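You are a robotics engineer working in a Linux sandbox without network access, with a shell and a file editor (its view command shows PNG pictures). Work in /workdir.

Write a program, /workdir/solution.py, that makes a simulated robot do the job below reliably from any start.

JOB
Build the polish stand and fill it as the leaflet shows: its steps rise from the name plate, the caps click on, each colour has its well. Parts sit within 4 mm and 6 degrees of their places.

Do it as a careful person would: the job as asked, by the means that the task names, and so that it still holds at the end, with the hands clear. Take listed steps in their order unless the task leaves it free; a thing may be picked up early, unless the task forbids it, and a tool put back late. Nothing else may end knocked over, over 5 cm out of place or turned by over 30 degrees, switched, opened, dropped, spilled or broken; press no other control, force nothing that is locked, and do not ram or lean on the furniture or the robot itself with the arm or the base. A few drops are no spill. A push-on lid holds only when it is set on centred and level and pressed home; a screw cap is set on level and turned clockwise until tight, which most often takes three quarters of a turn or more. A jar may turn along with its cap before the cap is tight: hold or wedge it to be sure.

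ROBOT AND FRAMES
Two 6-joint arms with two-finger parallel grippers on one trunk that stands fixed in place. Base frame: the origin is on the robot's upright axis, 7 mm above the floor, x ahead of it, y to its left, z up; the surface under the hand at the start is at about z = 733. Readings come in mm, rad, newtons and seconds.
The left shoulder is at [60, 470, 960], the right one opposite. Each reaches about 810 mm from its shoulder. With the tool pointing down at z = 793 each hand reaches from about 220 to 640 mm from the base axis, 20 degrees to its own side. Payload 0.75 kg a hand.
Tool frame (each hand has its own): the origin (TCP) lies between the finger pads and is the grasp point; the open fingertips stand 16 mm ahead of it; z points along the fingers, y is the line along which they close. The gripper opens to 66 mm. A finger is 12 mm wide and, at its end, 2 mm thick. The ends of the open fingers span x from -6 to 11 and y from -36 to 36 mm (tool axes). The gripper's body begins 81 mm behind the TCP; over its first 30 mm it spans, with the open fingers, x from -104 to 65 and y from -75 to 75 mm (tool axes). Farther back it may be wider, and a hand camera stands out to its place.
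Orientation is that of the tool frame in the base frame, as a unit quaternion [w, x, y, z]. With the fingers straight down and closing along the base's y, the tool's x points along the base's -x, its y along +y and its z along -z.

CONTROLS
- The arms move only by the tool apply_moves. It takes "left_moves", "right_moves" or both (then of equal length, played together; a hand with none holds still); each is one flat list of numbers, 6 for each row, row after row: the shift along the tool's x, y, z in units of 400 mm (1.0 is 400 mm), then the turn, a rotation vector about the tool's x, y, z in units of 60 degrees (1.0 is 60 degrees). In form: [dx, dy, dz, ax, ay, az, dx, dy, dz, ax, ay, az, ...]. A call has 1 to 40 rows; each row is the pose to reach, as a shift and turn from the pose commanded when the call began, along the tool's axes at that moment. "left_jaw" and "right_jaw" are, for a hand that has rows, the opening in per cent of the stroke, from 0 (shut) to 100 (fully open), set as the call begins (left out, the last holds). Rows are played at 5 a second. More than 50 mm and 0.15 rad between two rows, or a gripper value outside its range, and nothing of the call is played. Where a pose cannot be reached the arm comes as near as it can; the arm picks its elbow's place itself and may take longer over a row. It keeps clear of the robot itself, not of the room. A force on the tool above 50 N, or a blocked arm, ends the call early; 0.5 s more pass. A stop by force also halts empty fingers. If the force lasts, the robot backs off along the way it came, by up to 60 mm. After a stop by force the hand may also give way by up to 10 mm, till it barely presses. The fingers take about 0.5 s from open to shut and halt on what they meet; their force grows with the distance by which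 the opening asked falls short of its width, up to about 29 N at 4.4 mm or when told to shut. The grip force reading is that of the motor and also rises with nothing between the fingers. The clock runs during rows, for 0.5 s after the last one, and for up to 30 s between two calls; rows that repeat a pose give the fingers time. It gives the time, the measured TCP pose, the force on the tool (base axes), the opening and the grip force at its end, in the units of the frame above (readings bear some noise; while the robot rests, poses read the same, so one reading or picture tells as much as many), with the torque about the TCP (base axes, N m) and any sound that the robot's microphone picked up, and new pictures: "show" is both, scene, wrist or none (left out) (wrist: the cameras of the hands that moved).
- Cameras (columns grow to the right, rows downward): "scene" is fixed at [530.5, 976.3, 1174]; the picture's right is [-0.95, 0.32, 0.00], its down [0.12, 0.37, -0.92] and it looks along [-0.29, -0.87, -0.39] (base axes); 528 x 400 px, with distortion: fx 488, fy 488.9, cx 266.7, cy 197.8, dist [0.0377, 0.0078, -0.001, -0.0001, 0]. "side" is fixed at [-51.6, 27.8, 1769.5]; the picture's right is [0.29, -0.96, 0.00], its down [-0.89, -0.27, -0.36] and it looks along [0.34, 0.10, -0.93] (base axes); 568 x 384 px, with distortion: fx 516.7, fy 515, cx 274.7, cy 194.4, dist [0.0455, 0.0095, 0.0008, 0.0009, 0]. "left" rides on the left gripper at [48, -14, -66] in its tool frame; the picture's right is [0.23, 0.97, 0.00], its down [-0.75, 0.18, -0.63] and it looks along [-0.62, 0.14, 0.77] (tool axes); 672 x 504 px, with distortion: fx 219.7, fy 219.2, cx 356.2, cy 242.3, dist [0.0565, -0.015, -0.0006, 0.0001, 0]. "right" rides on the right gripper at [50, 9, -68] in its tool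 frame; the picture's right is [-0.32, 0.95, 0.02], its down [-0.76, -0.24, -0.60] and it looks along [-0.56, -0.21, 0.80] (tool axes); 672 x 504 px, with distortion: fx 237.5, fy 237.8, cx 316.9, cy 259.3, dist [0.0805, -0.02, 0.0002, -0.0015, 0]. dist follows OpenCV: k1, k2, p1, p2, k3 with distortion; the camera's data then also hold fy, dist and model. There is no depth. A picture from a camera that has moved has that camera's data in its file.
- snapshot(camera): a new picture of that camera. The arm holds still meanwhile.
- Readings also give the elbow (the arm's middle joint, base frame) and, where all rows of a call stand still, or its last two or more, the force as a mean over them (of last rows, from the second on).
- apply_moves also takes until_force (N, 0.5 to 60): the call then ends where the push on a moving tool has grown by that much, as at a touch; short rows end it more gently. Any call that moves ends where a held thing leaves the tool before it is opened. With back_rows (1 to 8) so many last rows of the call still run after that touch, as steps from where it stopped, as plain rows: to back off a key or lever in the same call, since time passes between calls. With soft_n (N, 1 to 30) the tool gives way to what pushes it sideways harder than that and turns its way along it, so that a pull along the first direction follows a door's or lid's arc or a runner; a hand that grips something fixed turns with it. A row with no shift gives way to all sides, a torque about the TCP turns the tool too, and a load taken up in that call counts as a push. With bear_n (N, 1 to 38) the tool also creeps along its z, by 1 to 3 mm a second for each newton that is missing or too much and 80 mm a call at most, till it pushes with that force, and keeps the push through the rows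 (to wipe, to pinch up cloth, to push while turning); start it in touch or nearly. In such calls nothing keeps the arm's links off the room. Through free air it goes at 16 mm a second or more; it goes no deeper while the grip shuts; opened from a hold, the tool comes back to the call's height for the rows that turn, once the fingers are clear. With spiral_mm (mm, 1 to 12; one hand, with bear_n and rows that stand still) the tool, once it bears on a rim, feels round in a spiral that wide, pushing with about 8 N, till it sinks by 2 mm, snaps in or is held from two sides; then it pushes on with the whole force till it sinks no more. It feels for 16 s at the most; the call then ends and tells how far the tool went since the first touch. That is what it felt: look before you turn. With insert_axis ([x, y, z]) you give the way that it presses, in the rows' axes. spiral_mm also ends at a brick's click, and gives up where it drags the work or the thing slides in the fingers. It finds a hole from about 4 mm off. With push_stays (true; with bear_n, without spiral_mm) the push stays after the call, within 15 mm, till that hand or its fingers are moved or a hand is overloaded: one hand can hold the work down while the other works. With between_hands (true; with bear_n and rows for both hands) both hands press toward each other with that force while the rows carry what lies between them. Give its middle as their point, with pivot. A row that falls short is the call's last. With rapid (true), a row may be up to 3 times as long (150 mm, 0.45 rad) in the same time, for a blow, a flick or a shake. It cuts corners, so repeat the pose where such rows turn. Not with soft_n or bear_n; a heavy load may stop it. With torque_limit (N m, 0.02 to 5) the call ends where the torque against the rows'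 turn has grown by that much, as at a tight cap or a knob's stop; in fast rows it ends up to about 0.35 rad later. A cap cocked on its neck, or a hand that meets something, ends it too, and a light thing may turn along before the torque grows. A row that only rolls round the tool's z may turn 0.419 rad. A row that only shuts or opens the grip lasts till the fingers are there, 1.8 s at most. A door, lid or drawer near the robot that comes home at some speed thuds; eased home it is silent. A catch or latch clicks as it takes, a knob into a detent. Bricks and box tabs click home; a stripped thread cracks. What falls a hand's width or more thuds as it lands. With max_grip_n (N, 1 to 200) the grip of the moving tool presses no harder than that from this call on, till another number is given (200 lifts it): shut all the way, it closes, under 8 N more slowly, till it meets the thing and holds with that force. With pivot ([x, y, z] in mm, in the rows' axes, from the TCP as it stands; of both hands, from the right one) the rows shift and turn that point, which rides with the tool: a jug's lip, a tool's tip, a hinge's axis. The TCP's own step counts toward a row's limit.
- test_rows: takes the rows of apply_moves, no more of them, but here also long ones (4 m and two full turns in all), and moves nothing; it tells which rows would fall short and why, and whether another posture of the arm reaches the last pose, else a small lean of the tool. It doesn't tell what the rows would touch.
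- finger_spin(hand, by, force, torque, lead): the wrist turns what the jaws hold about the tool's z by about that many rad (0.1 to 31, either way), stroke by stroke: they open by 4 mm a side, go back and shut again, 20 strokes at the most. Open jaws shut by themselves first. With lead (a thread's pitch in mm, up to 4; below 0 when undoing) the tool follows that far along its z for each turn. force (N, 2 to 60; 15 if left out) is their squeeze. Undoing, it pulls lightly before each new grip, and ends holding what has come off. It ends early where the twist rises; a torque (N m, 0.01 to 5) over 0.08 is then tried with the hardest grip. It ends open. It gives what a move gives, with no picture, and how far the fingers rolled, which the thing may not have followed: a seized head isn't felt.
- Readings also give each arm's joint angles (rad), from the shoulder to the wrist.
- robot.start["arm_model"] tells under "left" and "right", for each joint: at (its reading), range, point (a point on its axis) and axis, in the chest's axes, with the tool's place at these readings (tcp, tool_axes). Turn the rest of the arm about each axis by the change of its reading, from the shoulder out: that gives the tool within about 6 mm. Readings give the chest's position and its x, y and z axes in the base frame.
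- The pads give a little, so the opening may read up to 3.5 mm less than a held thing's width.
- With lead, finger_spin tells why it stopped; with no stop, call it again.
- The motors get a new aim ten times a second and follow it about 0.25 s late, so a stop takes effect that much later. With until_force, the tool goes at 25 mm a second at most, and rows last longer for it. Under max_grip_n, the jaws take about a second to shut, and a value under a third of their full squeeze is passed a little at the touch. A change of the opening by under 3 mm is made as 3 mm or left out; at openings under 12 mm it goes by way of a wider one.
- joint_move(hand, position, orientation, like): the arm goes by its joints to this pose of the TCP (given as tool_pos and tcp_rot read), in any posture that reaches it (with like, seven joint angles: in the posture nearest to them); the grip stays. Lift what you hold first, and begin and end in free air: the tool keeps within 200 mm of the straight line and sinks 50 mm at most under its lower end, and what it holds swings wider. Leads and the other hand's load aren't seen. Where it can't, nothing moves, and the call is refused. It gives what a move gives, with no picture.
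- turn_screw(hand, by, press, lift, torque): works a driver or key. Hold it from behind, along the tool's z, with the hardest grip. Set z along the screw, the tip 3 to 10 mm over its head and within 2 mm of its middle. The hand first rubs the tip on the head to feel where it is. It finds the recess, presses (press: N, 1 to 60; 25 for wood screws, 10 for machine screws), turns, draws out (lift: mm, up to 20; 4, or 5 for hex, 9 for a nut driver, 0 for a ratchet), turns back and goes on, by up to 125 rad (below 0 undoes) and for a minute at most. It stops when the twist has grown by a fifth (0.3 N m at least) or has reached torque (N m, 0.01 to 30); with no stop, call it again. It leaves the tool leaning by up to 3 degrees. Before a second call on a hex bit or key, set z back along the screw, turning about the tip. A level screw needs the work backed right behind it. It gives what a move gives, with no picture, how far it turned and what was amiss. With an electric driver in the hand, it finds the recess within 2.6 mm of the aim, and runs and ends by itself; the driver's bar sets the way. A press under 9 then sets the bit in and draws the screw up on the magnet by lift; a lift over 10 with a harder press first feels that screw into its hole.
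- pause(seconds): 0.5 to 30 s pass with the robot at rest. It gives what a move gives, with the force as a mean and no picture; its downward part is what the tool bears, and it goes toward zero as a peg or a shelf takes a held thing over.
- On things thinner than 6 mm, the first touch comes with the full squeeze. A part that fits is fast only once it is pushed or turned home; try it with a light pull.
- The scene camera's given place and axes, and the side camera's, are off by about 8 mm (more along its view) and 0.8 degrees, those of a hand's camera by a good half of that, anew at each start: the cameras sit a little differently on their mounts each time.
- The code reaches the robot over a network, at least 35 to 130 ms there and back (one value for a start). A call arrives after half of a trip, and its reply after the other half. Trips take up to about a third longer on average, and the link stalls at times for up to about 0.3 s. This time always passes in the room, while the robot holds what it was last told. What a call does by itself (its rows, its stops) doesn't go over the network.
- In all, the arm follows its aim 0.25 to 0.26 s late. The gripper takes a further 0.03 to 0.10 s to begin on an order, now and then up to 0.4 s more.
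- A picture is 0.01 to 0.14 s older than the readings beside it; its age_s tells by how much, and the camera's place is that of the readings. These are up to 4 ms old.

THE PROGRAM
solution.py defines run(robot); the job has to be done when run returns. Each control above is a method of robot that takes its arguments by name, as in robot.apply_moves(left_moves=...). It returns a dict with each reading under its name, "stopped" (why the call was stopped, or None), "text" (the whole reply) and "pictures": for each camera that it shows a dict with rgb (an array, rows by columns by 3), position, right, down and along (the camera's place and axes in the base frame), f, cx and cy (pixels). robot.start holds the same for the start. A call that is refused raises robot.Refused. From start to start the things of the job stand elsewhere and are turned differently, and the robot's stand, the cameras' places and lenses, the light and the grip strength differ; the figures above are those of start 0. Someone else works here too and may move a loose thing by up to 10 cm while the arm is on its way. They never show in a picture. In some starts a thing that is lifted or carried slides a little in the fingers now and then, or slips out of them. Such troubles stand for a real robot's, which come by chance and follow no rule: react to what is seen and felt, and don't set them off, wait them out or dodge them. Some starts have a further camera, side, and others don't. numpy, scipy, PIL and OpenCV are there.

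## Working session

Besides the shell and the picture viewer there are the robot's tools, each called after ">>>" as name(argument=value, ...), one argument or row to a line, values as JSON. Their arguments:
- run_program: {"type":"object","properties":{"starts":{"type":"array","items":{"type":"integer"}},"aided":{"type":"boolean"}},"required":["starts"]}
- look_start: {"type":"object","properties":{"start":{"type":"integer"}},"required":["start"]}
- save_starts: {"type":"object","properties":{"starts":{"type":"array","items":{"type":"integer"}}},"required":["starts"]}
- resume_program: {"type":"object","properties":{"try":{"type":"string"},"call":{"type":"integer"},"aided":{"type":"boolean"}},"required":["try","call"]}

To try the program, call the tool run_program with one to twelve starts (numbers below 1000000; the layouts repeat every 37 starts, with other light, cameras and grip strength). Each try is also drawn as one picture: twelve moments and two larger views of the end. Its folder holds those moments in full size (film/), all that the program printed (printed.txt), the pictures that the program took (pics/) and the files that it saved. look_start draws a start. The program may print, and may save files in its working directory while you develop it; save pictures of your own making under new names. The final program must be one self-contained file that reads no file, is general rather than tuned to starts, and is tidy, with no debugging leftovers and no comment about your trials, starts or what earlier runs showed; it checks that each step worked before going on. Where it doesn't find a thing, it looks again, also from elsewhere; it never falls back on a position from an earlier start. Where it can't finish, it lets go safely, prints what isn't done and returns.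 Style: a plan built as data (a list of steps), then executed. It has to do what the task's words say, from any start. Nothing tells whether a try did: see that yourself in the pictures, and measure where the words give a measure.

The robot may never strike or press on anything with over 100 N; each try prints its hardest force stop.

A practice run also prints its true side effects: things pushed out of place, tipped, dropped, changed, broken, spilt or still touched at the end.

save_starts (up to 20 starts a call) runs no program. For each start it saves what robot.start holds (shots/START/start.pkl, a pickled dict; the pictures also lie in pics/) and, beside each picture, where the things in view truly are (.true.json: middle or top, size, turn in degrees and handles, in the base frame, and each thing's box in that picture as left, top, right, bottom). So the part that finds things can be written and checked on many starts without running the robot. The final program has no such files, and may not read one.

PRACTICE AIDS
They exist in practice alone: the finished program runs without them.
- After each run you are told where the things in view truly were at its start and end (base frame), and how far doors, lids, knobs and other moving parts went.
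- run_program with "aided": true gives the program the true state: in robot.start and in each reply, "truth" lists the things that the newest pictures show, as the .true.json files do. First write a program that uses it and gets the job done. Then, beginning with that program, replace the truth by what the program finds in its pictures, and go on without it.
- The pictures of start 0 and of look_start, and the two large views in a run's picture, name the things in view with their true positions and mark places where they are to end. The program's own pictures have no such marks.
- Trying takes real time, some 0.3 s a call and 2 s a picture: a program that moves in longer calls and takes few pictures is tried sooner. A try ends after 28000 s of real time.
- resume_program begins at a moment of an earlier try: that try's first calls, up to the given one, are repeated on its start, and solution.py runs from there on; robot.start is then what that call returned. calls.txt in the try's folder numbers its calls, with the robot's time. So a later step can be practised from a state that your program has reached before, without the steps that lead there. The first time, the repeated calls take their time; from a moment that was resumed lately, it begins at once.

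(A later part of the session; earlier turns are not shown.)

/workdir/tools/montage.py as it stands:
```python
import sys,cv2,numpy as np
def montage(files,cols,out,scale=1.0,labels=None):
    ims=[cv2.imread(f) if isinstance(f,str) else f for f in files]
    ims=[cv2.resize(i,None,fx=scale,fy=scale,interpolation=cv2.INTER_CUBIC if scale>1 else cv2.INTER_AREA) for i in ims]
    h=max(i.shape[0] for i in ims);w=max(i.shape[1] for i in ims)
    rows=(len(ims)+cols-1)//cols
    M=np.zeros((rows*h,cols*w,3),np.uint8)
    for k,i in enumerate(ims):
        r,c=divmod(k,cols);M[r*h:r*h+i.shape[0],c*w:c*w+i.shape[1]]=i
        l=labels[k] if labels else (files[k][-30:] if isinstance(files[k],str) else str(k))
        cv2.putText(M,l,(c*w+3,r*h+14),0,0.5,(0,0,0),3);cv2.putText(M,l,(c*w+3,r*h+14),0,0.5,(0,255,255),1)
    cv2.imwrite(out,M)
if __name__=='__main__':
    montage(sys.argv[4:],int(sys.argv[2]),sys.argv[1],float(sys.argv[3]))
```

```bash
cd /workdir && cat src/00_header.py src/10_geometry.py src/20_linkage.py src/25_shapes.py src/27_parts.py src/40_arm.py
```

```text
"""Builds the polish stand and fills it as the leaflet shows."""

from collections import Counter, namedtuple
from copy import copy
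from functools import cached_property

import cv2
import numpy as np
from numpy.linalg import norm
from scipy.ndimage import maximum_filter
from scipy.optimize import linear_sum_assignment
from scipy.sparse import csr_matrix
from scipy.spatial import cKDTree
from scipy.spatial.transform import Rotation


class Trouble(Exception):
    """A step did not work out; the text says why."""
# ---------------------------------------------------------------- poses (4 x 4, mm)

X, Y, Z = np.eye(3)


def unit(v):
    return v / np.maximum(norm(v, axis=-1, keepdims=True), 1e-9)


def dot(a, b):
    return np.einsum("...i,...i->...", a, b)


def frame(position=(0, 0, 0), rotation=np.eye(3)):
    position, rotation = np.asarray(position, float), np.asarray(rotation, float)
    pose = np.zeros(np.broadcast_shapes(position.shape[:-1], rotation.shape[:-2]) + (4, 4))
    pose[..., :3, :3], pose[..., :3, 3], pose[..., 3, 3] = rotation, position, 1
    return pose


def turn(axis, angle):
    """Turn about the axis named "x", "y" or "z"; the angle may be an array."""
    i, j = {"x": (1, 2), "y": (2, 0), "z": (0, 1)}[axis]
    pose = np.zeros(np.shape(angle) + (4, 4)) + np.eye(4)
    pose[..., i, i] = pose[..., j, j] = np.cos(angle)
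    pose[..., j, i], pose[..., i, j] = np.sin(angle), -np.sin(angle)
    return pose


def origin(pose):
    return pose[..., :3, 3]


def inverse(pose):
    back = np.swapaxes(pose[..., :3, :3], -1, -2)
    return frame(-dot(back, origin(pose)[..., None, :]), back)


def carry(pose, points):
    """Points (n, 3) given in a pose's own axes, in the axes that the pose is given in."""
    points = np.asarray(points, float)
    if points.ndim == 1:
        return pose[..., :3, :3] @ points + origin(pose)
    return points @ np.swapaxes(pose[..., :3, :3], -1, -2) + origin(pose)[..., None, :]


def nudge(pose, step):
    """Shift by step[:3] and turn about the pose's own origin by the rotation vector step[3:]."""
    step = np.asarray(step, float)
    spin = Rotation.from_rotvec(step[..., 3:]).as_matrix()
    return frame(origin(pose) + step[..., :3], spin @ pose[..., :3, :3])


def between(first, second):
    """The step that nudges the first pose into the second."""
    spin = second[..., :3, :3] @ np.swapaxes(first[..., :3, :3], -1, -2)
    return np.concatenate([origin(second) - origin(first), Rotation.from_matrix(spin).as_rotvec()], -1)


def raised(pose, height):
    return frame(np.multiply.outer(height, Z)) @ pose


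def backed(tool, distance):
    """A tool pose drawn back as steeply as the plane of its pads allows."""
    way = unit(Z - tool[..., :3, 1] * tool[..., 2, 1, None])
    return frame(np.multiply.outer(distance, way)) @ tool


def heading(vector):
    return np.arctan2(vector[..., 1], vector[..., 0])


def angle_between(a, b):
    return np.arctan2(norm(np.cross(a, b), axis=-1), dot(a, b))


def swing(pose, source, target):
    """The pose after the least turn about its origin that takes one direction into another."""
    axis = np.cross(source, target)
    if norm(axis) < 1e-6:
        axis = np.cross(source, [0.6, 0.64, 0.48])
    return nudge(pose, np.r_[0, 0, 0, unit(axis) * angle_between(source, target)])


def grid(*axes):
    return np.stack(np.meshgrid(*axes, indexing="ij"), -1).astype(float)


def combinations(*axes):
    return grid(*axes).reshape(-1, len(axes))


def circle(radius, count=16):
    return radius * turn("z", np.arange(count) * 2 * np.pi / count)[:, :3, 0]


def straight(first, second, count=12):
    return nudge(first, np.outer(np.linspace(0, 1, count), between(first, second)))


def pointing(position, yaw=0, tilt=0, spin=0):
    """A tool pose: fingers down, then tipped toward the yaw and spun about themselves (degrees)."""
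    return (frame(position) @ turn("z", np.radians(yaw)) @ turn("y", np.pi - np.radians(tilt))
            @ turn("z", np.radians(spin)))


def upright_axes(x):
    """Axes with this x, a level y and a z that points upward."""
    x, y = unit(x), unit(np.cross(Z, x))
    return np.array([x, y, np.cross(x, y)]).T
# ---------------------------------------------------------------- arm kinematics

MOVING = [0, 1, 3, 4, 5, 6]


class Linkage:
    """One arm's links. Angles: waist, shoulder, elbow, forearm roll, wrist pitch, tool roll."""

    def __init__(self, model, chest):
        points, axes = np.array(model["point"]), np.array(model["axis"])
        mirror = np.sign(axes[0, 2])
        self.signs = np.array([mirror, 1, 1, mirror, 1, mirror])
        self.shoulder = points[1] + chest
        upper = points[3] - points[1]
        self.upper, self.fore = norm(upper), norm(points[5] - points[3])
        self.hand = norm(model["tcp"] - points[5])
        self.crook = np.arctan2(np.cross(Z, upper) @ axes[1], upper[2]) - model["at"][1]
        self.low, self.high = np.array(model["range"])[MOVING].T
        self.low[2:5], self.high[3] = (self.crook + 0.1, -2.3, 0.15), 2.3

    def links(self, angles):
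        """The pose of the link behind each joint."""
        a = np.moveaxis(angles, -1, 0)
        waist = frame(self.shoulder) @ turn("z", a[0])
        upper = waist @ turn("y", a[1] + self.crook)
        fore = upper @ frame(self.upper * Z) @ turn("y", a[2] - self.crook)
        rolled = fore @ frame(self.fore * Z) @ turn("z", a[3])
        wrist = rolled @ turn("y", a[4])
        return waist, upper, fore, rolled, wrist, wrist @ frame(self.hand * Z) @ turn("z", a[5])

    def tool(self, angles):
        return self.links(angles)[-1]

    def rates(self, angles, point):
        """Shift of a point on the hand and turn of the hand for each joint's radian (6 x 6)."""
        links = self.links(angles)
        axes = np.array([link[:3, k] for link, k in zip(links, (2, 1, 1, 2, 1, 2))])
        return np.c_[np.cross(axes, point - origin(np.array(links))), axes].T

    def angles(self, pose):
        """Joint angles for tool poses; out of reach they are those of the outstretched arm."""
        wrist = origin(pose) - self.hand * pose[..., :3, 2] - self.shoulder
        cosine = (dot(wrist, wrist) - self.upper ** 2 - self.fore ** 2) / (2 * self.upper * self.fore)
        bend = np.arccos(np.clip(cosine, -1, 1))
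        waist = heading(wrist)
        lean = (np.arctan2(norm(wrist[..., :2], axis=-1), wrist[..., 2])
                - np.arctan2(self.fore * np.sin(bend), self.upper + self.fore * np.cos(bend)))
        m = turn("y", -lean - bend) @ turn("z", -waist) @ pose
        return np.stack([waist, lean - self.crook, bend + self.crook,
                         np.arctan2(m[..., 1, 2], m[..., 0, 2]),
                         np.arccos(np.clip(m[..., 2, 2], -1, 1)),
                         np.arctan2(m[..., 2, 1], -m[..., 2, 0])], -1)

    def slack(self, angles):
        """How far the tightest joint is from its limit (rad); below zero it is past it."""
        return np.minimum(angles - self.low, self.high - angles).min(-1)
# ---------------------------------------------------------------- shapes

def prism_distance(points, half, radius):
    """Signed distance from an upright box with rounded corners, or from a cylinder."""
    x, y = abs(points[..., 0]) - (half[0] - radius), abs(points[..., 1]) - (half[1] - radius)
    flat = np.hypot(np.maximum(x, 0), np.maximum(y, 0)) + np.minimum(np.maximum(x, y), 0) - radius
    tall = abs(points[..., 2]) - half[2]
    return np.hypot(np.maximum(flat, 0), np.maximum(tall, 0)) + np.minimum(np.maximum(flat, tall), 0)


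def box_points(xs, ys, zs, spacing):
    """Points on the faces of a box."""
    ticks = [np.linspace(a, b, int(np.ceil(abs(b - a) / spacing)) + 1) for a, b in (xs, ys, zs)]
    points = combinations(*ticks)
    return points[((points == points[0]) | (points == points[-1])).any(1)]


def finger_points():
    """A finger's surface; y counts outward from its pad."""
    #         z, pad from and to x, back from and to x, thickness
    cuts = np.array([(-72, -19, 19, -19, 19, 27), (-45, -19, 19, -28, 28, 27),
                     (-28, -15, 17, -21, 22, 21), (16, -2, 10, -2, 10, 2)], float)
    points = []
    for z in (16, 12, 8, 3, -2, -8, -14, -21, -28, -36, -45, -54, -63, -72):
        a, b, c, d, thick = (np.interp(z, cuts[:, 0], column) for column in cuts.T[1:])
        ring = np.array([(a, 0, z), (b, 0, z), (d, thick, z), (c, thick, z), (a, 0, z)])
        for start, end in zip(ring, ring[1:]):
            points.extend(np.linspace(start, end, int(norm(end - start) / (7 - z / 9)) + 2)[:-1])
    return np.array(points)


FINGER = finger_points()
PALM = np.r_[box_points((-25, 25), (-75, 75), (-98, -72), 14),
             box_points((-104, -55), (-22, 22), (-135, -96), 17),
             box_points((-35, 35), (-35, 35), (-230, -130), 35)]
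FOREARM = box_points((-30, 30), (-30, 30), (110, 270), 40)
FINGERTIPS = np.array([4.0, 0, 16])


def fingers(opening):
    return [(FINGER + Y * opening / 2) * [1, side, 1] for side in (1, -1)]


def hand_points(opening, mount):
    camera = carry(mount, box_points((-9, 9), (-9, 9), (-22, -2), 10))
    return np.concatenate(fingers(opening) + [PALM, camera])
# ---------------------------------------------------------------- the parts, at their nominal size

class Piece:
    """A convex prism with rounded corners; its profile lists (height, inset) from the bottom up.

    With one level only it is a mark on another piece. `look` tells how it stands out in a picture.
    """

    def __init__(self, look, place, half, radius, profile):
        self.look, self.radius, self.solid = look, radius, len(profile) > 1
        bottom, top = profile[0][0], profile[-1][0]
        self.middle, self.half = np.r_[place, (bottom + top) / 2], np.r_[half, (top - bottom) / 2]
        count = 32 if radius else 4
        way = turn("z", (np.arange(count) + 0.5) * 2 * np.pi / count)[:, :2, 0]
        core = place + np.sign(way) * (self.half[:2] - radius)
        self.corners = np.concatenate([np.c_[core + way * (radius - inset), np.full(count, z)]
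                                       for z, inset in profile])

    def distance(self, points):
        return prism_distance(points - self.middle, self.half, self.radius)

    def shifted(self, step):
        piece = copy(self)
        piece.middle, piece.corners = self.middle + step, self.corners + step
        return piece


def slab(look, place, half, *heights, radius=0):
    return Piece(look, place, half, radius, [(z, 0) for z in heights])


def turned(look, place, radius, *profile):
    return Piece(look, place, (radius, radius), radius, profile)


class Kind:
    """A rigid shape. Its origin is the middle of its underside."""

    def __init__(self, name, pieces, ways_round=1, hollows=()):
        self.name, self.pieces, self.hollows, self.round = name, pieces, hollows, ways_round > 2
        self.spins = turn("z", np.arange(ways_round) * 2 * np.pi / ways_round)
        self.solids = [piece for piece in pieces if piece.solid]
        self.corners = np.concatenate([piece.corners for piece in pieces])
        self.height = self.corners[:, 2].max()
        self.extent = norm(self.corners - Z * self.height / 2, axis=1).max()

    @cached_property
    def box(self):
        return box_points(*zip(self.corners.min(0), self.corners.max(0)), 15)


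STEP, TREADS, TAB, PEG = 44.0, (30.0, 58.5, 87.0), 12.0, 21.0
SPAN, WELL_PITCH, WELL_FLOOR = 76.5, 42.0, 4.0

BASE = Kind("base", [slab(None, (0, 0), (71.8, 94.4), 0, 15, radius=8),
                     slab("light", (0, 0), (71.8, 94.4), 15, radius=8)]
            + [slab("dark", (0, y), (43.5, 4.3), 15) for y in (-SPAN, SPAN)])
MAT = Kind("mat", [slab(None, (-28.5, 0), (131.5, 325), -10, 0)])
TABLE = Kind("table", [slab(None, (0, 0), (900, 1200), -300, -10)])
PLATFORM = Kind("platform", [slab(None, (0, 0), (180, 590), 775, 837)])
RACK = Kind("rack", [slab(None, (0, 160), (52, 35), 0, 12)])
BASIN = Kind("basin", [slab(None, (0, 0), (167, 141), -20, 86, radius=30),
                       slab("plain", (0, 0), (163, 137), 86, radius=30)])
SIDE = Kind("side", [slab(None, (0, 0), (44, 4), 0, TAB)]
            + [slab("plain", ((k - 1) * STEP, 0), (STEP / 2, 4), TAB, z) for k, z in enumerate(TREADS)]
            + [turned("copper", ((k - 1) * STEP, 0), 3.1, (z, 0), (z + PEG - 3, 0), (z + PEG, 1.5))
               for k, z in enumerate(TREADS)])
SHELF = Kind("shelf", [slab("bamboo", (0, 0), (21, 91), 0, 13, radius=3)]
             + [turned("dark", (0, y), 3.8, (13, 0)) for y in (-SPAN, SPAN)]
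             + [turned("dark", (0, k * WELL_PITCH), 14.5, (13, 0)) for k in (-1, 0, 1)], 2,
             [turned(None, (0, k * WELL_PITCH), 14.5, (WELL_FLOOR, 0), (50, 0)) for k in (-1, 0, 1)])
CAP = Kind("cap", [turned("plain", (0, 0), 7.6, (0, 0), (9, 0), (12.4, 1.6))], 24)
BOTTLE = Kind("bottle", [turned("plain", (0, 0), 13.8, (0, 1.8), (3, 0), (28, 0), (33, 1.8), (36, 5.5)),
                         turned("dark", (0, 0), 8.1, (36, 0), (66, 0.7), (67, 1.5))], 24)

CHART = np.array([135.0, -105.0])
RINGS = [CHART + (20.2 * column, 21.2 * row) for row in (1, 0, -1) for column in (-1, 0, 1)]
LEAFLET = Kind("leaflet", [slab(None, (0, 0), (211, 153), -25, 0), slab("dark", CHART, (45.7, 34.8), 0, radius=4)]
               + [turned("dark", ring, 3.3, (0, 0)) for ring in RINGS])


class Part:
    """A thing of some kind, at some pose and of some scale."""

    def __init__(self, kind, pose, scale=1.0):
        self.kind, self.pose, self.scale = kind, pose, scale
        self.support, self.seen, self.backing = 0.0, 0, np.zeros(len(kind.pieces))
        self.tint = np.full(3, np.nan)

    def at(self, pose):
        return Part(self.kind, pose, self.scale)

    def point(self, local):
        return carry(self.pose, np.multiply(local, self.scale))

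    def local(self, points):
        return (points - origin(self.pose)) @ self.pose[:3, :3] / self.scale

    @property
    def middle(self):
        return self.point(Z * self.kind.height / 2)

    @property
    def up(self):
        return self.pose[:3, 2]

    @property
    def lowest(self):
        return self.point(self.kind.corners)[:, 2].min()

    def levelled(self):
        """The pose; a round part that does not stand is taken with its y axis level."""
        if not self.kind.round or abs(self.up[2]) > 0.95:
            return self.pose
        return self.pose @ turn("z", heading(self.pose[2]))

    def sits_at(self, pose, shift, angle):
        turned_by = (angle_between(self.up, pose[:3, 2]) if self.kind.round else
                     norm(between(pose @ self.kind.spins, self.pose)[:, 3:], axis=1).min())
        return norm(self.middle - self.at(pose).middle) < shift and turned_by < angle

    def distance(self, points):
        local = self.local(points)
        solid = np.min([piece.distance(local) for piece in self.kind.solids], 0)
        return self.scale * np.max([solid] + [-piece.distance(local) for piece in self.kind.hollows], 0)
# ---------------------------------------------------------------- moving an arm

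STROKE = 66.0
ROW_SHIFT, ROW_TURN, MOST_ROWS = 45.0, 0.135, 40
SAG = np.radians([0, 1.25, 0.45, 0, -0.05, 0])
FRICTION = np.radians([0.12, 0.9, 0.45, 0.15, 0.35, 0.2])
STIFFNESS = np.array([200, 250, 400, 40, 130, 20])
TURNING_ROUND = 0.001
STIR_SIZE, STIR_RATE = np.array([1 / 500, 0, 0, 0, 1 / 240, 0]), np.array([1.05, 0, 0, 0, 0.74, 0])


class Arm:
    """One arm. Poses given to it are true ones; `aim` holds the joint angles last commanded."""

    def __init__(self, robot, name):
        self.robot, self.name = robot, name
        self.linkage = Linkage(robot.start["arm_model"][name], np.array(robot.start["chest position"]))
        self.outward = np.sign(self.linkage.shoulder[1])
        self.errors = np.zeros(len(ERROR_SIZE))
        self.aim, self.astray, self.sounds = None, True, ""
        self.white = np.ones(3, np.float32)
        self.load = self.held = None
        self.park = pointing((330, 470 * self.outward, 1060))
        self.note(robot.start)
        self.bracket = inverse(self.read) @ self.view.read

    def note(self, reply):
        quaternion = np.roll(reply[self.name + "_tcp_rot"], -1)
        self.read = frame(reply[self.name + "_tool_pos"], Rotation.from_quat(quaternion).as_matrix())
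        self.angles = np.array(reply[self.name + "_joint angles"])[MOVING] * self.linkage.signs
        self.opening = reply[self.name + "_opening"]
        self.sounds += str(reply.get("heard", ""))
        self.force = np.array(reply[self.name + "_force"])  #dev
        if "heard" in reply: print("    HEARD", reply["heard"])  #dev
        if self.name in reply.get("pictures", {}):
            self.view = View(self, reply["pictures"][self.name])

    def true_angles(self, angles):
        return angles + self.errors[:6] + self.errors[6:12] * (angles - MID_POSTURE)

    def motor_angles(self, angles):
        return MID_POSTURE + (angles - self.errors[:6] - MID_POSTURE) / (1 + self.errors[6:12])

    def correction(self, angles):
        return self.linkage.tool(self.true_angles(angles)) @ inverse(self.linkage.tool(angles))

    @property
    def tool(self):
        return self.correction(self.angles) @ self.read

    @property
    def mount(self):
        """The camera's pose in the tool's axes."""
        return self.bracket @ nudge(np.eye(4), self.errors[12:])

    @property
    def parked(self):
        return norm(origin(self.tool) - origin(self.park)) < 60

    def lead(self, angles, way):
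        """How far the aim has to be ahead of joints that move this way (-1 to 1 for each)."""
        reach = norm((origin(self.linkage.links(angles)[3]) - self.linkage.shoulder)[..., :2], axis=-1)
        load = np.ones(np.shape(angles))
        load[..., 1] = reach / 520
        return FRICTION * (0.4 + 0.6 * load) * way - SAG * load

    def hold(self):
        """Command the arm to where it is; after a stop that is the only way to know its aim."""
        aim = self.linkage.angles(self.read) + self.lead(self.angles, 0)
        pose = self.linkage.tool(aim)
        like = np.zeros(7)
        like[MOVING] = self.angles * self.linkage.signs
        self.note(self.robot.joint_move(
            hand=self.name, position=origin(pose).tolist(), like=like.tolist(),
            orientation=np.roll(Rotation.from_matrix(pose[:3, :3]).as_quat(), 1).tolist()))
        self.aim, self.astray = aim, False

    def send(self, aims, opening=None, look=False):
        """Play joint aims, one row each unless they lie too far apart for that."""
        aims = [self.aim] + list(np.clip(aims, self.linkage.low, self.linkage.high))
        k = 1
        while k < len(aims):
            step = between(*self.linkage.tool(np.array(aims[k - 1:k + 1])))
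            if norm(step[:3]) > 49 or norm(step[3:]) > 0.147:
                aims.insert(k, (aims[k - 1] + aims[k]) / 2)
            else:
                k += 1
        options = {} if opening is None else {self.name + "_jaw": float(np.clip(100 * opening / STROKE, 0, 100))}
        for k in range(1, len(aims), MOST_ROWS):
            part = np.array(aims[k:k + MOST_ROWS])
            steps = between(np.eye(4), inverse(self.linkage.tool(self.aim)) @ self.linkage.tool(part))
            options[self.name + "_moves"] = (steps / np.repeat([400, np.pi / 3], 3)).ravel().tolist()
            if look and k + MOST_ROWS >= len(aims):
                options["show"] = "wrist"
            reply = self.robot.apply_moves(**options)
            self.aim = part[-1]
            self.note(reply)
            if reply["stopped"]:
                self.aim, self.astray = self.linkage.angles(self.read), True
                raise Trouble(f"the {self.name} arm was stopped: {reply['stopped']}")

    def follow(self, path, pace=ROW_SHIFT, stir=0, **options):
        """Move along closely spaced true joint angles, at most `pace` mm in a row, easing out at the end.

        On the way the fingertips sway to all sides by `stir` mm.
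        """
        poses = self.linkage.tool(path)
        steps = between(poses[:-1], poses[1:])
        cost = np.r_[0, np.cumsum(np.maximum(norm(steps[:, :3], axis=1) / pace,
                                             norm(steps[:, 3:], axis=1) / ROW_TURN) + 1e-9)]
        ease = min(0.3, cost[-1] / 3)
        marks = np.r_[np.linspace(0, cost[-1] - ease, int(cost[-1] - ease) + 2), cost[-1]]
        path = np.array([np.interp(marks, cost, joint) for joint in self.motor_angles(path).T]).T
        path[:-2] += stir * STIR_SIZE * np.sin(np.outer(np.arange(len(path) - 2), STIR_RATE))
        trail, aims = path[0], []
        for angles in path[1:]:
            trail = np.clip(trail, angles - TURNING_ROUND, angles + TURNING_ROUND)
            aims.append(angles + self.lead(angles, (angles - trail) / TURNING_ROUND))
        self.send(aims + aims[-1:], **options)

    def path(self, first, second):
        return np.clip(self.linkage.angles(straight(first, second)), self.linkage.low, self.linkage.high)

    def line(self, pose, **options):
        self.follow(self.path(self.tool, pose), **options)

    def sweep(self, pose, **options):
        """Move along a straight line, turning the hand as the joints would turn it."""
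        start = self.tool
        turned = self.linkage.tool(np.linspace(*self.linkage.angles(np.array([start, pose])), 25))
        self.follow(self.linkage.angles(frame(np.linspace(origin(start), origin(pose), 25), turned[:, :3, :3])),
                    **options)

    def ease(self):
        """Take the strain off the joints, so that the hand stays put when it lets go."""
        self.send([self.linkage.angles(self.read) + self.lead(self.angles, 0)])

    def push(self, pose, force):
        """Aim beyond a pose by as much as presses the fingertips straight down with a force."""
        angles = self.linkage.angles(pose)
        torque = -force * self.linkage.rates(angles, carry(pose, FINGERTIPS))[2] / 1000
        aim = self.motor_angles(angles) + self.lead(angles, np.tanh(torque)) + torque / STIFFNESS
        self.send(np.linspace(self.aim, aim, 4)[[1, 2, 3, 3]])

    def stay(self, rows=1, **options):
        self.send([self.aim] * rows, **options)
```

```bash
cd /workdir && cat src/50_plan.py src/55_scene.py; cat tools/t_plan.py; cat tools/env.py
```

```text
# ---------------------------------------------------------------- planning grips and ways

ROOMY = 30.0


class Grip:
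    """A way to hold a part: by what point, how deep behind the fingertips, and how the hand is turned."""

    def __init__(self, point, width, depth, yaw, lean, spin, cost, play=12):
        self.point, self.width, self.cost, self.play = np.array(point, float), width, cost, play
        self.pad = FINGERTIPS - depth * Z
        self.turned = pointing((0, 0, 0), yaw, lean, spin)

    def pose(self, scale):
        """The tool's pose in the part's axes."""
        return frame(self.point * scale) @ self.turned @ frame(-self.pad)

    def opening(self, scale):
        return self.width * scale + self.play


def depth_for(drop, lean):
    """The depth at which a leaning fingertip's corner reaches so far below the gripped point."""
    lean = np.radians(abs((lean + 45) % 90 - 45))
    return (drop - 6 * np.sin(lean)) / np.cos(lean)


def awkward(lean):
    return 0.3 * (lean / 45) ** 2


def list_grips():
    grips = {SIDE: [], SHELF: [], CAP: [], BOTTLE: []}
    for spin in (0, 180):
        for lean in range(-45, 46, 15):
            grips[SIDE] += [Grip((8, 0, 48), 8, 10, 0, lean, spin, awkward(lean)),
                            Grip((36, 0, 72), 8, 10, 0, lean, spin, awkward(lean) + 0.1)]
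            grips[SHELF] += [Grip((0, y, z), 42, depth_for(4.5, lean), 90, lean, spin,
                                  awkward(lean) + awkward(y) + z / 10 - 0.65) for y in (0, 25, 50) for z in (6.5, 9)]
            grips[SHELF].append(Grip((0, WELL_PITCH / 2, 10), 13, depth_for(4.5, lean), 0, lean, spin,
                                     awkward(lean) + 0.6, play=24))
        for lean in (-45, -30, 30, 45):
            grips[SIDE].append(Grip((STEP, 0, 76), STEP, 7, 90, lean, spin, awkward(lean) + 0.3))
        for lean in range(0, 181, 15):
            grips[CAP].append(Grip((0, 0, 6.2), 15.2, depth_for(4.7, lean), 0, lean, spin,
                                   awkward((lean + 45) % 90 - 45)))
            if lean <= 120:
                grips[BOTTLE].append(Grip((0, 0, 55 - lean / 12), 15.5, 9, 0, lean, spin, awkward(min(lean, 45))))
            if 45 <= lean <= 135:
                grips[BOTTLE] += [Grip((0, 0, 17), 27.5, depth_for(drop, lean), 0, lean, spin, cost)
                                  for drop, cost in ((9, 0.3), (5, 0.5))]
    return grips


GRIPS = list_grips()


def clearance(points, obstacles, enough=ROOMY):
    """How far each point is from the nearest obstacle, up to what is enough."""
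    flat = points.reshape(-1, 3)
    x, y, z = flat.T.copy()
    gaps = np.full(len(flat), float(enough))
    for obstacle in obstacles:
        corners = obstacle.point(obstacle.kind.corners)
        low, high = corners.min(0) - enough, corners.max(0) + enough
        near = np.flatnonzero((z < high[2]) & (y > low[1]) & (y < high[1]) & (x > low[0]) & (x < high[0]))
        if len(near):
            gaps[near] = np.minimum(gaps[near], obstacle.distance(flat[near]))
    return gaps.reshape(points.shape[:-1])


def strain(arm, tools):
    """The cost of tool poses for the joints; infinite where they, or a short lift, are out of reach."""
    slack = np.min([arm.linkage.slack(arm.motor_angles(arm.linkage.angles(raised(tools, lift))))
                    for lift in (0, 30)], 0)
    return np.where(slack > 0.03, 4 * np.maximum(0.45 - slack, 0) ** 2, np.inf)


def tightness(arm, tools, opening, obstacles):
    """The cost of coming down to tool poses among obstacles; infinite where the arm would touch."""
    hand = hand_points(opening, arm.mount)
    wanted = np.interp(hand[:, 2], (-72, -10), (14, 5))
    points = carry(backed(tools, [0, 18, 40]), hand) + np.outer(hand[:, 2] > 0, 4 * Z)
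    forearm = carry(arm.linkage.links(arm.linkage.angles(tools))[2], FOREARM)
    room = np.minimum((clearance(points, obstacles, 14) / wanted).min((0, 2)),
                      clearance(forearm, obstacles, 20).min(1) / 20)
    return np.where(room > 0.25, 3 * np.maximum(1 - room, 0) ** 2, np.inf)


def easiest(arms, tools, opening, obstacles, costs=0):
    """The arm and the one of some tool poses that suit best; None if none will do."""
    totals = np.array([strain(arm, tools) + costs + 0.3 * arm.parked for arm in arms])
    for arm, row in zip(arms, totals):
        if np.isfinite(row).any():
            row[np.isfinite(row)] += tightness(arm, tools[np.isfinite(row)], opening, obstacles)
    arm, tool = np.unravel_index(totals.argmin(), totals.shape)
    return (arms[arm], tools[tool]) if np.isfinite(totals.min()) else None


# One carry: the part is gripped in the pose `start` and let go in the pose `end`.
Hop = namedtuple("Hop", "arm grip start end")
Route = namedtuple("Route", "part cost hops")


def cheapest_route(costs, tolls, goals):
    """The cost, and pose and grip numbers by turns, of the way from pose 0 to one of the goals."""
    totals = np.r_[0, np.full(len(costs) - 1, np.inf)]
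    routes = [[0]] * len(costs)
    for _ in range(4):
        holding = totals[:, None] + costs
        sources = holding.argmin(0)
        arriving = holding.min(0) + costs + tolls[:, None]
        routes = [routes[sources[grip]] + [grip, pose] if arriving[pose, grip] < totals[pose] else routes[pose]
                  for pose, grip in enumerate(arriving.argmin(1))]
        totals = np.minimum(totals, arriving.min(1))
    goal = min(goals, key=lambda pose: totals[pose], default=None)
    return (np.inf, []) if goal is None or np.isinf(totals[goal]) else (totals[goal], routes[goal])


def plan_route(part, goals, rests, arms, obstacles, misses=(), coming=()):
    """The best carries that bring a part into one of the goal poses, by way of resting poses if need be.

    Goals and rests are (pose, cost); at these the coming obstacles count too. Grips like earlier
    misses cost more. Room for the hand is checked only for grips that a best route uses.
    """
    stations = [(part.levelled(), 0)] + goals + rests
    poses = np.array([pose for pose, _ in stations])[:, None] @ part.kind.spins
    tolls = 1.0 + np.array([cost for _, cost in stations])
    holds = [(arm, grip) for arm in arms for grip in GRIPS[part.kind]]
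    costs = np.full((len(poses), len(holds), len(part.kind.spins)), np.inf)
    for k, (arm, grip) in enumerate(holds):
        tools = poses @ grip.pose(part.scale)
        sound = (tools[..., 2, 2] < -0.2) & (abs(tools[..., 2, 1]) < 0.52)
        hand = hand_points(grip.opening(part.scale), arm.mount)
        if sound.any() and part.distance(carry(tools[0, 0], hand[hand[:, 2] < 5])).min() > 3.4:
            tools = tools[sound]
            doubt = sum(np.exp(-norm((tools - miss) * [2, 2, 2, 0.05], axis=(1, 2)) ** 2) for miss in misses)
            costs[:, k][sound] = (grip.cost + strain(arm, tools) + 2 * tools[:, 2, 1] ** 2
                                  + 0.3 * (1 + tools[:, 2, 2]) + doubt)
    checked = set()
    while True:
        total, route = cheapest_route(costs.min(2), tolls, range(1, 1 + len(goals)))
        hops = list(zip(route[::2], route[1::2], route[2::2]))
        uses = {(pose, hold) for first, hold, second in hops for pose in (first, second)}
        if uses <= checked:
            return Route(part, total, [Hop(*holds[hold], *(poses[k, costs[k, hold].argmin()] for k in (first, second)))
                                       for first, hold, second in hops])
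        for pose, hold in uses - checked:
            (arm, grip), spins = holds[hold], np.isfinite(costs[pose, hold])
            costs[pose, hold, spins] += tightness(arm, poses[pose, spins] @ grip.pose(part.scale),
                                                  grip.opening(part.scale), obstacles + list(coming) * bool(pose))
        checked |= uses
# ---------------------------------------------------------------- what is known of the table

class Seat:
    """Where a part belongs on the base, how deep it sinks once it meets its bearer, and its well on the chart."""

    def __init__(self, name, kind, point, entry, bearer=None, well=None):
        self.name, self.kind, self.point = name, kind, np.array(point, float)
        self.entry, self.bearer, self.well = entry, bearer, well


ROWS = ("bottom", "middle", "top")
FLANKS = (("right", -SPAN), ("left", SPAN))
COLUMNS = (("left", WELL_PITCH), ("middle", 0), ("right", -WELL_PITCH))
SIDE_SEATS = [Seat(f"{flank} side", SIDE, (0, y, BASE.height - TAB), TAB) for flank, y in FLANKS]
SHELF_SEATS = [Seat(f"{ROWS[k]} shelf", SHELF, ((k - 1) * STEP, 0, BASE.height - TAB + TREADS[k]), PEG)
               for k in range(3)]
CAP_SEATS = [Seat(f"{flank} cap of the {shelf.name}", CAP, shelf.point + (0, y, SHELF.height),
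                  PEG - SHELF.height, shelf) for shelf in SHELF_SEATS for flank, y in FLANKS]
BOTTLE_SEATS = [Seat(f"{column} bottle of the {shelf.name}", BOTTLE, shelf.point + (0, y, WELL_FLOOR),
                     SHELF.height - WELL_FLOOR, shelf, 3 * row + k)
                for row, shelf in enumerate(SHELF_SEATS[::-1]) for k, (column, y) in enumerate(COLUMNS)]
SEATS = SIDE_SEATS + SHELF_SEATS + CAP_SEATS + BOTTLE_SEATS

RESTING = (4, 4, 0.8, 0.01, 0.01, 0.08)
SLIDING = (3, 3, 0.7, 0.002, 0.002, 0.02)
STEADY = (0.8, 0.8, 0.4, 0.002, 0.002, 0.006)


class Scene:
    """The base with its surroundings, the parts, and which of them are in their seats."""

    def __init__(self, base, mat, leaflet):
        self.base, self.mat, self.leaflet, self.level = base, mat, leaflet, base.pose
        self.table = Part(TABLE, mat.pose, mat.scale)
        self.fixtures = [base, leaflet, Part(RACK, mat.pose, mat.scale), Part(PLATFORM, np.eye(4))]
        self.parts, self.seated = [], {}

    def others(self, *parts):
        """All that stands on the table and the mat, but for these parts."""
        return [other for other in self.fixtures + self.parts if other not in parts]

    def obstacles(self, *parts):
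        return self.others(*parts) + [self.table, self.mat]

    def all(self, kind):
        return [part for part in self.parts if part.kind is kind]

    def loose(self, *kinds):
        return [part for kind in kinds for part in self.all(kind) if part not in self.seated.values()]

    def missing(self, kind):
        return sum(seat.kind is kind for seat in SEATS) - len(self.all(kind))

    def pose_of(self, seat):
        if seat.bearer in self.seated:
            return self.seated[seat.bearer].pose @ frame((seat.point - seat.bearer.point) * self.base.scale)
        return self.base.pose @ frame(seat.point * self.base.scale)

    def stand(self, seats):
        """The base and the parts of some seats as one thing."""
        pieces = BASE.pieces + [piece.shifted(seat.point) for seat in seats for piece in seat.kind.pieces]
        return Part(Kind("stand", pieces), self.base.pose, self.base.scale)

    def still_to_come(self):
        return [Part(seat.kind, self.pose_of(seat), self.base.scale) for seat in SEATS if seat not in self.seated]

    def move_stand(self, pose):
        self.base.pose = pose
        for seat, part in self.seated.items():
            part.pose = pose @ frame(seat.point * self.base.scale)

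    def track_stand(self, views):
        """The stand slides easily: see where it is now. Tells whether it was found."""
        slid = inverse(self.level) @ self.base.pose
        seats = [seat for seat in self.seated if not seat.kind.round]
        stand = self.stand(seats).at(self.level @ frame(origin(slid) * [1, 1, 0]) @ turn("z", heading(slid[:3, 0])))
        others = self.others(self.base, *(self.seated[seat] for seat in seats))
        for reaches in ((4, 2), (12, 6, 3, 2)):
            found = fit(stand, views, np.multiply(SLIDING, reaches[0] / 4), reaches, others=others)
            print("    stand", between(self.base.pose, found.pose) * DEG, "%.2f" % found.support, found.seen)  #dev
            if found.support > 0.45 or found.seen < 25:
                self.move_stand(found.pose)
                return True
        return False

    def refit(self, part, views, play, reaches=(4, 2)):
        """Bring a part's pose up to date; tells whether the part is there."""
        found = fit(part, views, play, reaches, others=self.others(part))
        print("    refit", part.kind.name, between(part.pose, found.pose) * DEG, "%.2f" % found.support, found.seen)  #dev
        if found.support > 0.3:
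            part.pose = found.pose
        return found.support > 0.3 or found.seen < 12

    def update(self, views):
        """Forget the parts that are not where they were, and look for all that are missing."""
        if not self.track_stand(nearest_views(views, self.base.middle, 5)):
            base = find_base(views)
            if base:
                self.move_stand(base.pose @ turn("z", np.pi * (base.pose[:3, 0] @ self.base.pose[:3, 0] < 0)))
        frame_parts = [part for seat, part in self.seated.items() if not seat.kind.round]
        self.parts = [part for part in self.parts if part in frame_parts
                      or self.refit(part, nearest_views(views, part.middle, 5), RESTING)]
        self.seated = {seat: part for seat, part in self.seated.items() if part in self.parts}
        for kind in (SHELF, BOTTLE, SIDE, CAP):
            self.parts += find_parts(kind, self.missing(kind), views, self.mat, self.others())
        for bottle in self.all(BOTTLE):
            if np.isnan(bottle.tint[0]):
                bottle.tint = bottle_tint(views, bottle, self.others(bottle))

    def rests(self, part, coming=()):
        """Free poses on the mat or the bare base where a part can be put down, with their costs."""
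        kind, scale = part.kind, part.scale
        if kind.round:
            lying = frame((-kind.height / 2 * scale, 0, kind.pieces[0].radius * scale)) @ turn("y", np.pi / 2)
            stances = np.r_[[np.eye(4)], turn("z", np.arange(8) * np.pi / 4) @ lying]
        else:
            stances = turn("z", np.arange(12 // len(kind.spins)) * np.pi / 6)
        grounds = [(self.mat, combinations(np.arange(-140, 90, 20), np.arange(-300, 301, 20), [0]))]
        if kind is SIDE:
            grounds.append((self.base, combinations([0], [-40, -20, 0, 20, 40], [BASE.height])))
        body, found = kind.box * scale, []
        for ground, places in grounds:
            poses = (ground.pose @ frame(places * scale))[:, None] @ stances
            points = carry(poses, body if kind.round else body[body[:, 2] < 30])
            top = ground.kind.pieces[0]
            rim = (top.half - abs(ground.local(points) - top.middle))[..., :2].min((2, 3))
            room = np.minimum(clearance(points, self.others(part, ground) + list(coming), 40).min(2), 2 * rim + 8)
            for stance in range(len(stances)):
                taken = []
                for k in np.argsort(-room[:, stance], kind="stable"):
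                    if room[k, stance] > 10 and all(norm(places[k] - other) > top.half[1] / 5 for other in taken):
                        taken.append(places[k])
                        found.append((poses[k, stance], 4 / room[k, stance] + norm(places[k]) / 2000))
        return found
"""whole job offline: moves are taken as done"""
from data import *
import env,builtins
def scene_of(s):
    F=found(s);b=F['base'][0];S=Scene(b,Part(MAT,b.pose,b.scale),F['leaflet'][0]);S.fixtures+=F['basin'];S.parts=F['shelf']+F['side']+F['bottle']+F['cap'];return S
def worker_of(s):
    if s.isdigit():w=Worker.__new__(Worker);w.arms=load(int(s))[0];w.scene=scene_of(int(s))
    else:w=load_state(sorted(glob.glob(f'runs/{s}/state_*.pkl'),key=os.path.getmtime)[0])
    w.misses=[];return w
if __name__=='__main__':
  for s in sys.argv[1:] or map(str,STARTS):
    w=worker_of(s);T0=time.time();n=0;name='lay'
    def carry_out(route,seat=None):
        global n;n+=1;h=route.hops[0]
        if route.cost>LIM+2*(name=='lay'):print(s,name,route.part.kind.name,route.part.middle[:2].round(),'%.1f'%route.cost,' | '.join(map(hd,route.hops)))
        route.part.pose=h.end;return len(route.hops)==1
    LIM=float(os.environ.get('LIM',3.5));w.carry_out=carry_out;w.candidates=lambda seat:w.scene.loose(seat.kind)[:1 if seat.kind is BOTTLE else 9]
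    w.lay_out();m=n;T1=time.time()
    for seat in SEATS:
        name=seat.name
        try:w.install(seat)
        except Trouble as e:p=w.candidates(seat)[0];print(s,name,'FAIL',desc(p));p.pose=w.scene.pose_of(seat);w.scene.seated[seat]=p
    print(s,'hops',m,n-m,'%.0fs %.0fs'%(T1-T0,time.time()-T1))
"""from env import * : all of src in one namespace + replay helpers"""
import os;os.environ['OMP_NUM_THREADS']=os.environ['OPENBLAS_NUM_THREADS']='1'
import glob,pickle,sys,time,json
os.chdir('/workdir')
for _f in sorted(glob.glob('src/*.py')):exec(compile(open(_f).read(),_f,'exec'))
from montage import montage
from truth import truth
cv2.setNumThreads(1)
np.set_printoptions(precision=2,suppress=True,linewidth=200)
class Pic(dict):
    def __missing__(s,k):
        if k=='rgb':return cv2.imread(s['file'])[...,::-1]
        raise KeyError(k)
def calls(run):
    d=run if os.path.isdir(run) else 'runs/'+run;f=open(d+'/calls.pkl','rb');C=[]
    while 1:
        try:C.append(pickle.load(f))
        except Exception:break
    files={c:sorted(glob.glob(f'{d}/pics/*_{c}.png'),key=lambda x:int(os.path.basename(x).split('_')[0])) for c in('left','right','scene','side')}
    for _,_,r in C:
        for c in r['pictures']:r['pictures'][c]=Pic(r['pictures'][c],file=files[c].pop(0) if files[c] else None)
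    return C
class Fake:
    Refused=KeyError
    def __init__(s,C):s.start=C[0][2]
def views_of(run,upto=None):
    C=calls(run)[:upto];R=Fake(C);A=[Arm(R,n) for n in('left','right')];V=[]
    for i,(_,kw,r) in enumerate(C):
        for a in A:
            if i and a.name in r['pictures']:a.note(r);a.view.call=i;a.view.reply=r;V.append(a.view)
    return A,V,C
def save(im,name='a'):cv2.imwrite(f'view/{name}.png',im[...,::-1])
def show(ims,cols,name='a',scale=1,labels=None):montage([np.ascontiguousarray(i[...,::-1]) for i in ims],cols,f'view/{name}.png',scale,labels or [str(k) for k in range(len(ims))])
def plane_view(v,pose,u,w,res):
    """picture of the plane z=0 of pose; columns along x from u[0], rows along y from w[0]"""
    g=grid(np.arange(w[0],w[1],res*np.sign(w[1]-w[0])),np.arange(u[0],u[1],res*np.sign(u[1]-u[0])));P=np.concatenate([g[...,::-1],g[...,:1]*0],-1)
    uv=v.project(P@pose[:3,:3].T+origin(pose)).astype(np.float32)
    return cv2.remap(v.rgb,uv,None,cv2.INTER_CUBIC)
def ruled(v,pose,u,w,res,step=10,gamma=1):
    im=(255*(plane_view(v,pose,u,w,res)/255.)**gamma).astype(np.uint8);o=im.copy()
    for k,r in enumerate((u,w)):
        for t in np.arange(np.ceil(min(r)/step)*step,max(r),step):
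            p=int(round(abs(t-r[0])/res));cv2.line(o,(p,0)[::1-2*k],(p,3000)[::1-2*k],(0,255,255) if t else (255,0,0))
    im=cv2.addWeighted(im,.75,o,.25,0)
    for k,r in enumerate((u,w)):
        for t in np.arange(np.ceil(min(r)/step)*step,max(r),step):
            p=int(round(abs(t-r[0])/res))
            if step/res>34 or round(t/step)%2==0:cv2.putText(im,'%g'%t,(p-10,im.shape[0]-4) if k==0 else (2,p+4),0,.38,(0,0,255) if im.mean()>130 else (255,255,0))
    return im
def axes(p,u,w):return frame(p,np.array([u,w,np.cross(u,w)],float).T)
def overlay(v,parts,centre=None,radius=None,size=300,others=()):
    """crop round a point with the outlines drawn"""
    parts=parts if isinstance(parts,(list,tuple)) else [parts]
    if centre is False:c=np.array([336,252]);r=336
    else:
        centre=parts[0].middle if centre is None else np.array(centre,float);radius=radius or parts[0].kind.extent*1.15+4
        c=v.project(centre);r=np.clip(radius*v.focal[0]/max(20,(centre-v.eye)@v.pose[:3,2]),8,336)
    k=size/2/r;M=np.array([[-k,0,size/2+k*c[0]],[0,-k,size/2+k*c[1]]]);im=cv2.warpAffine(v.rgb,M,(size,size),flags=cv2.INTER_CUBIC)
    for n,p in enumerate(parts):
        for q in v.project(p.point(outline(p,v,others)[0]))@M[:,:2].T+M[:,2]:cv2.circle(im,(q*8).astype(int),8,[(0,255,0),(255,0,0),(0,120,255)][n%3 if len(parts)<4 else 0],-1,cv2.LINE_AA,3)
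    return im
exec(open('dev/common.py').read())
def aims(run):
    """per call: (n, arm name, aim angles, measured angles, rows, options)"""
    C=calls(run);A={n:Arm(Fake(C),n) for n in('left','right')};P={};out=[]
    for i,(f,kw,r) in enumerate(C):
        if f=='joint_move':n=kw['hand'];P[n]=frame(kw['position'],Rotation.from_quat(np.roll(kw['orientation'],-1)).as_matrix());m=[]
        elif f=='apply_moves':
            n='left' if 'left_moves' in kw else 'right';m=np.reshape(kw[n+'_moves'],(-1,6))*np.repeat([400,np.pi/3],3);P[n]=P[n]@nudge(np.eye(4),m[-1])
        else:continue
        a=A[n];a.note(dict(r,pictures={}));out.append((i,n,a.linkage.angles(P[n]),a.linkage.angles(a.read),len(m),r))
    return out
def replay(run,state=None):
    """worker from the run's last state, and views by call number"""
    state=state or sorted(glob.glob(f'runs/{run}/state_*.pkl'),key=os.path.getmtime)[-1]
    w=load_state(state);C=calls(run);V={}
    for i,(_,kw,r) in enumerate(C):
        for a in w.arms:
            if i and a.name in r['pictures']:V[i]=(a,r)
    class L(dict):
        def __getitem__(s,i):a,r=dict.__getitem__(s,i);a.note(r);return a.view
    return w,L(V),C
```

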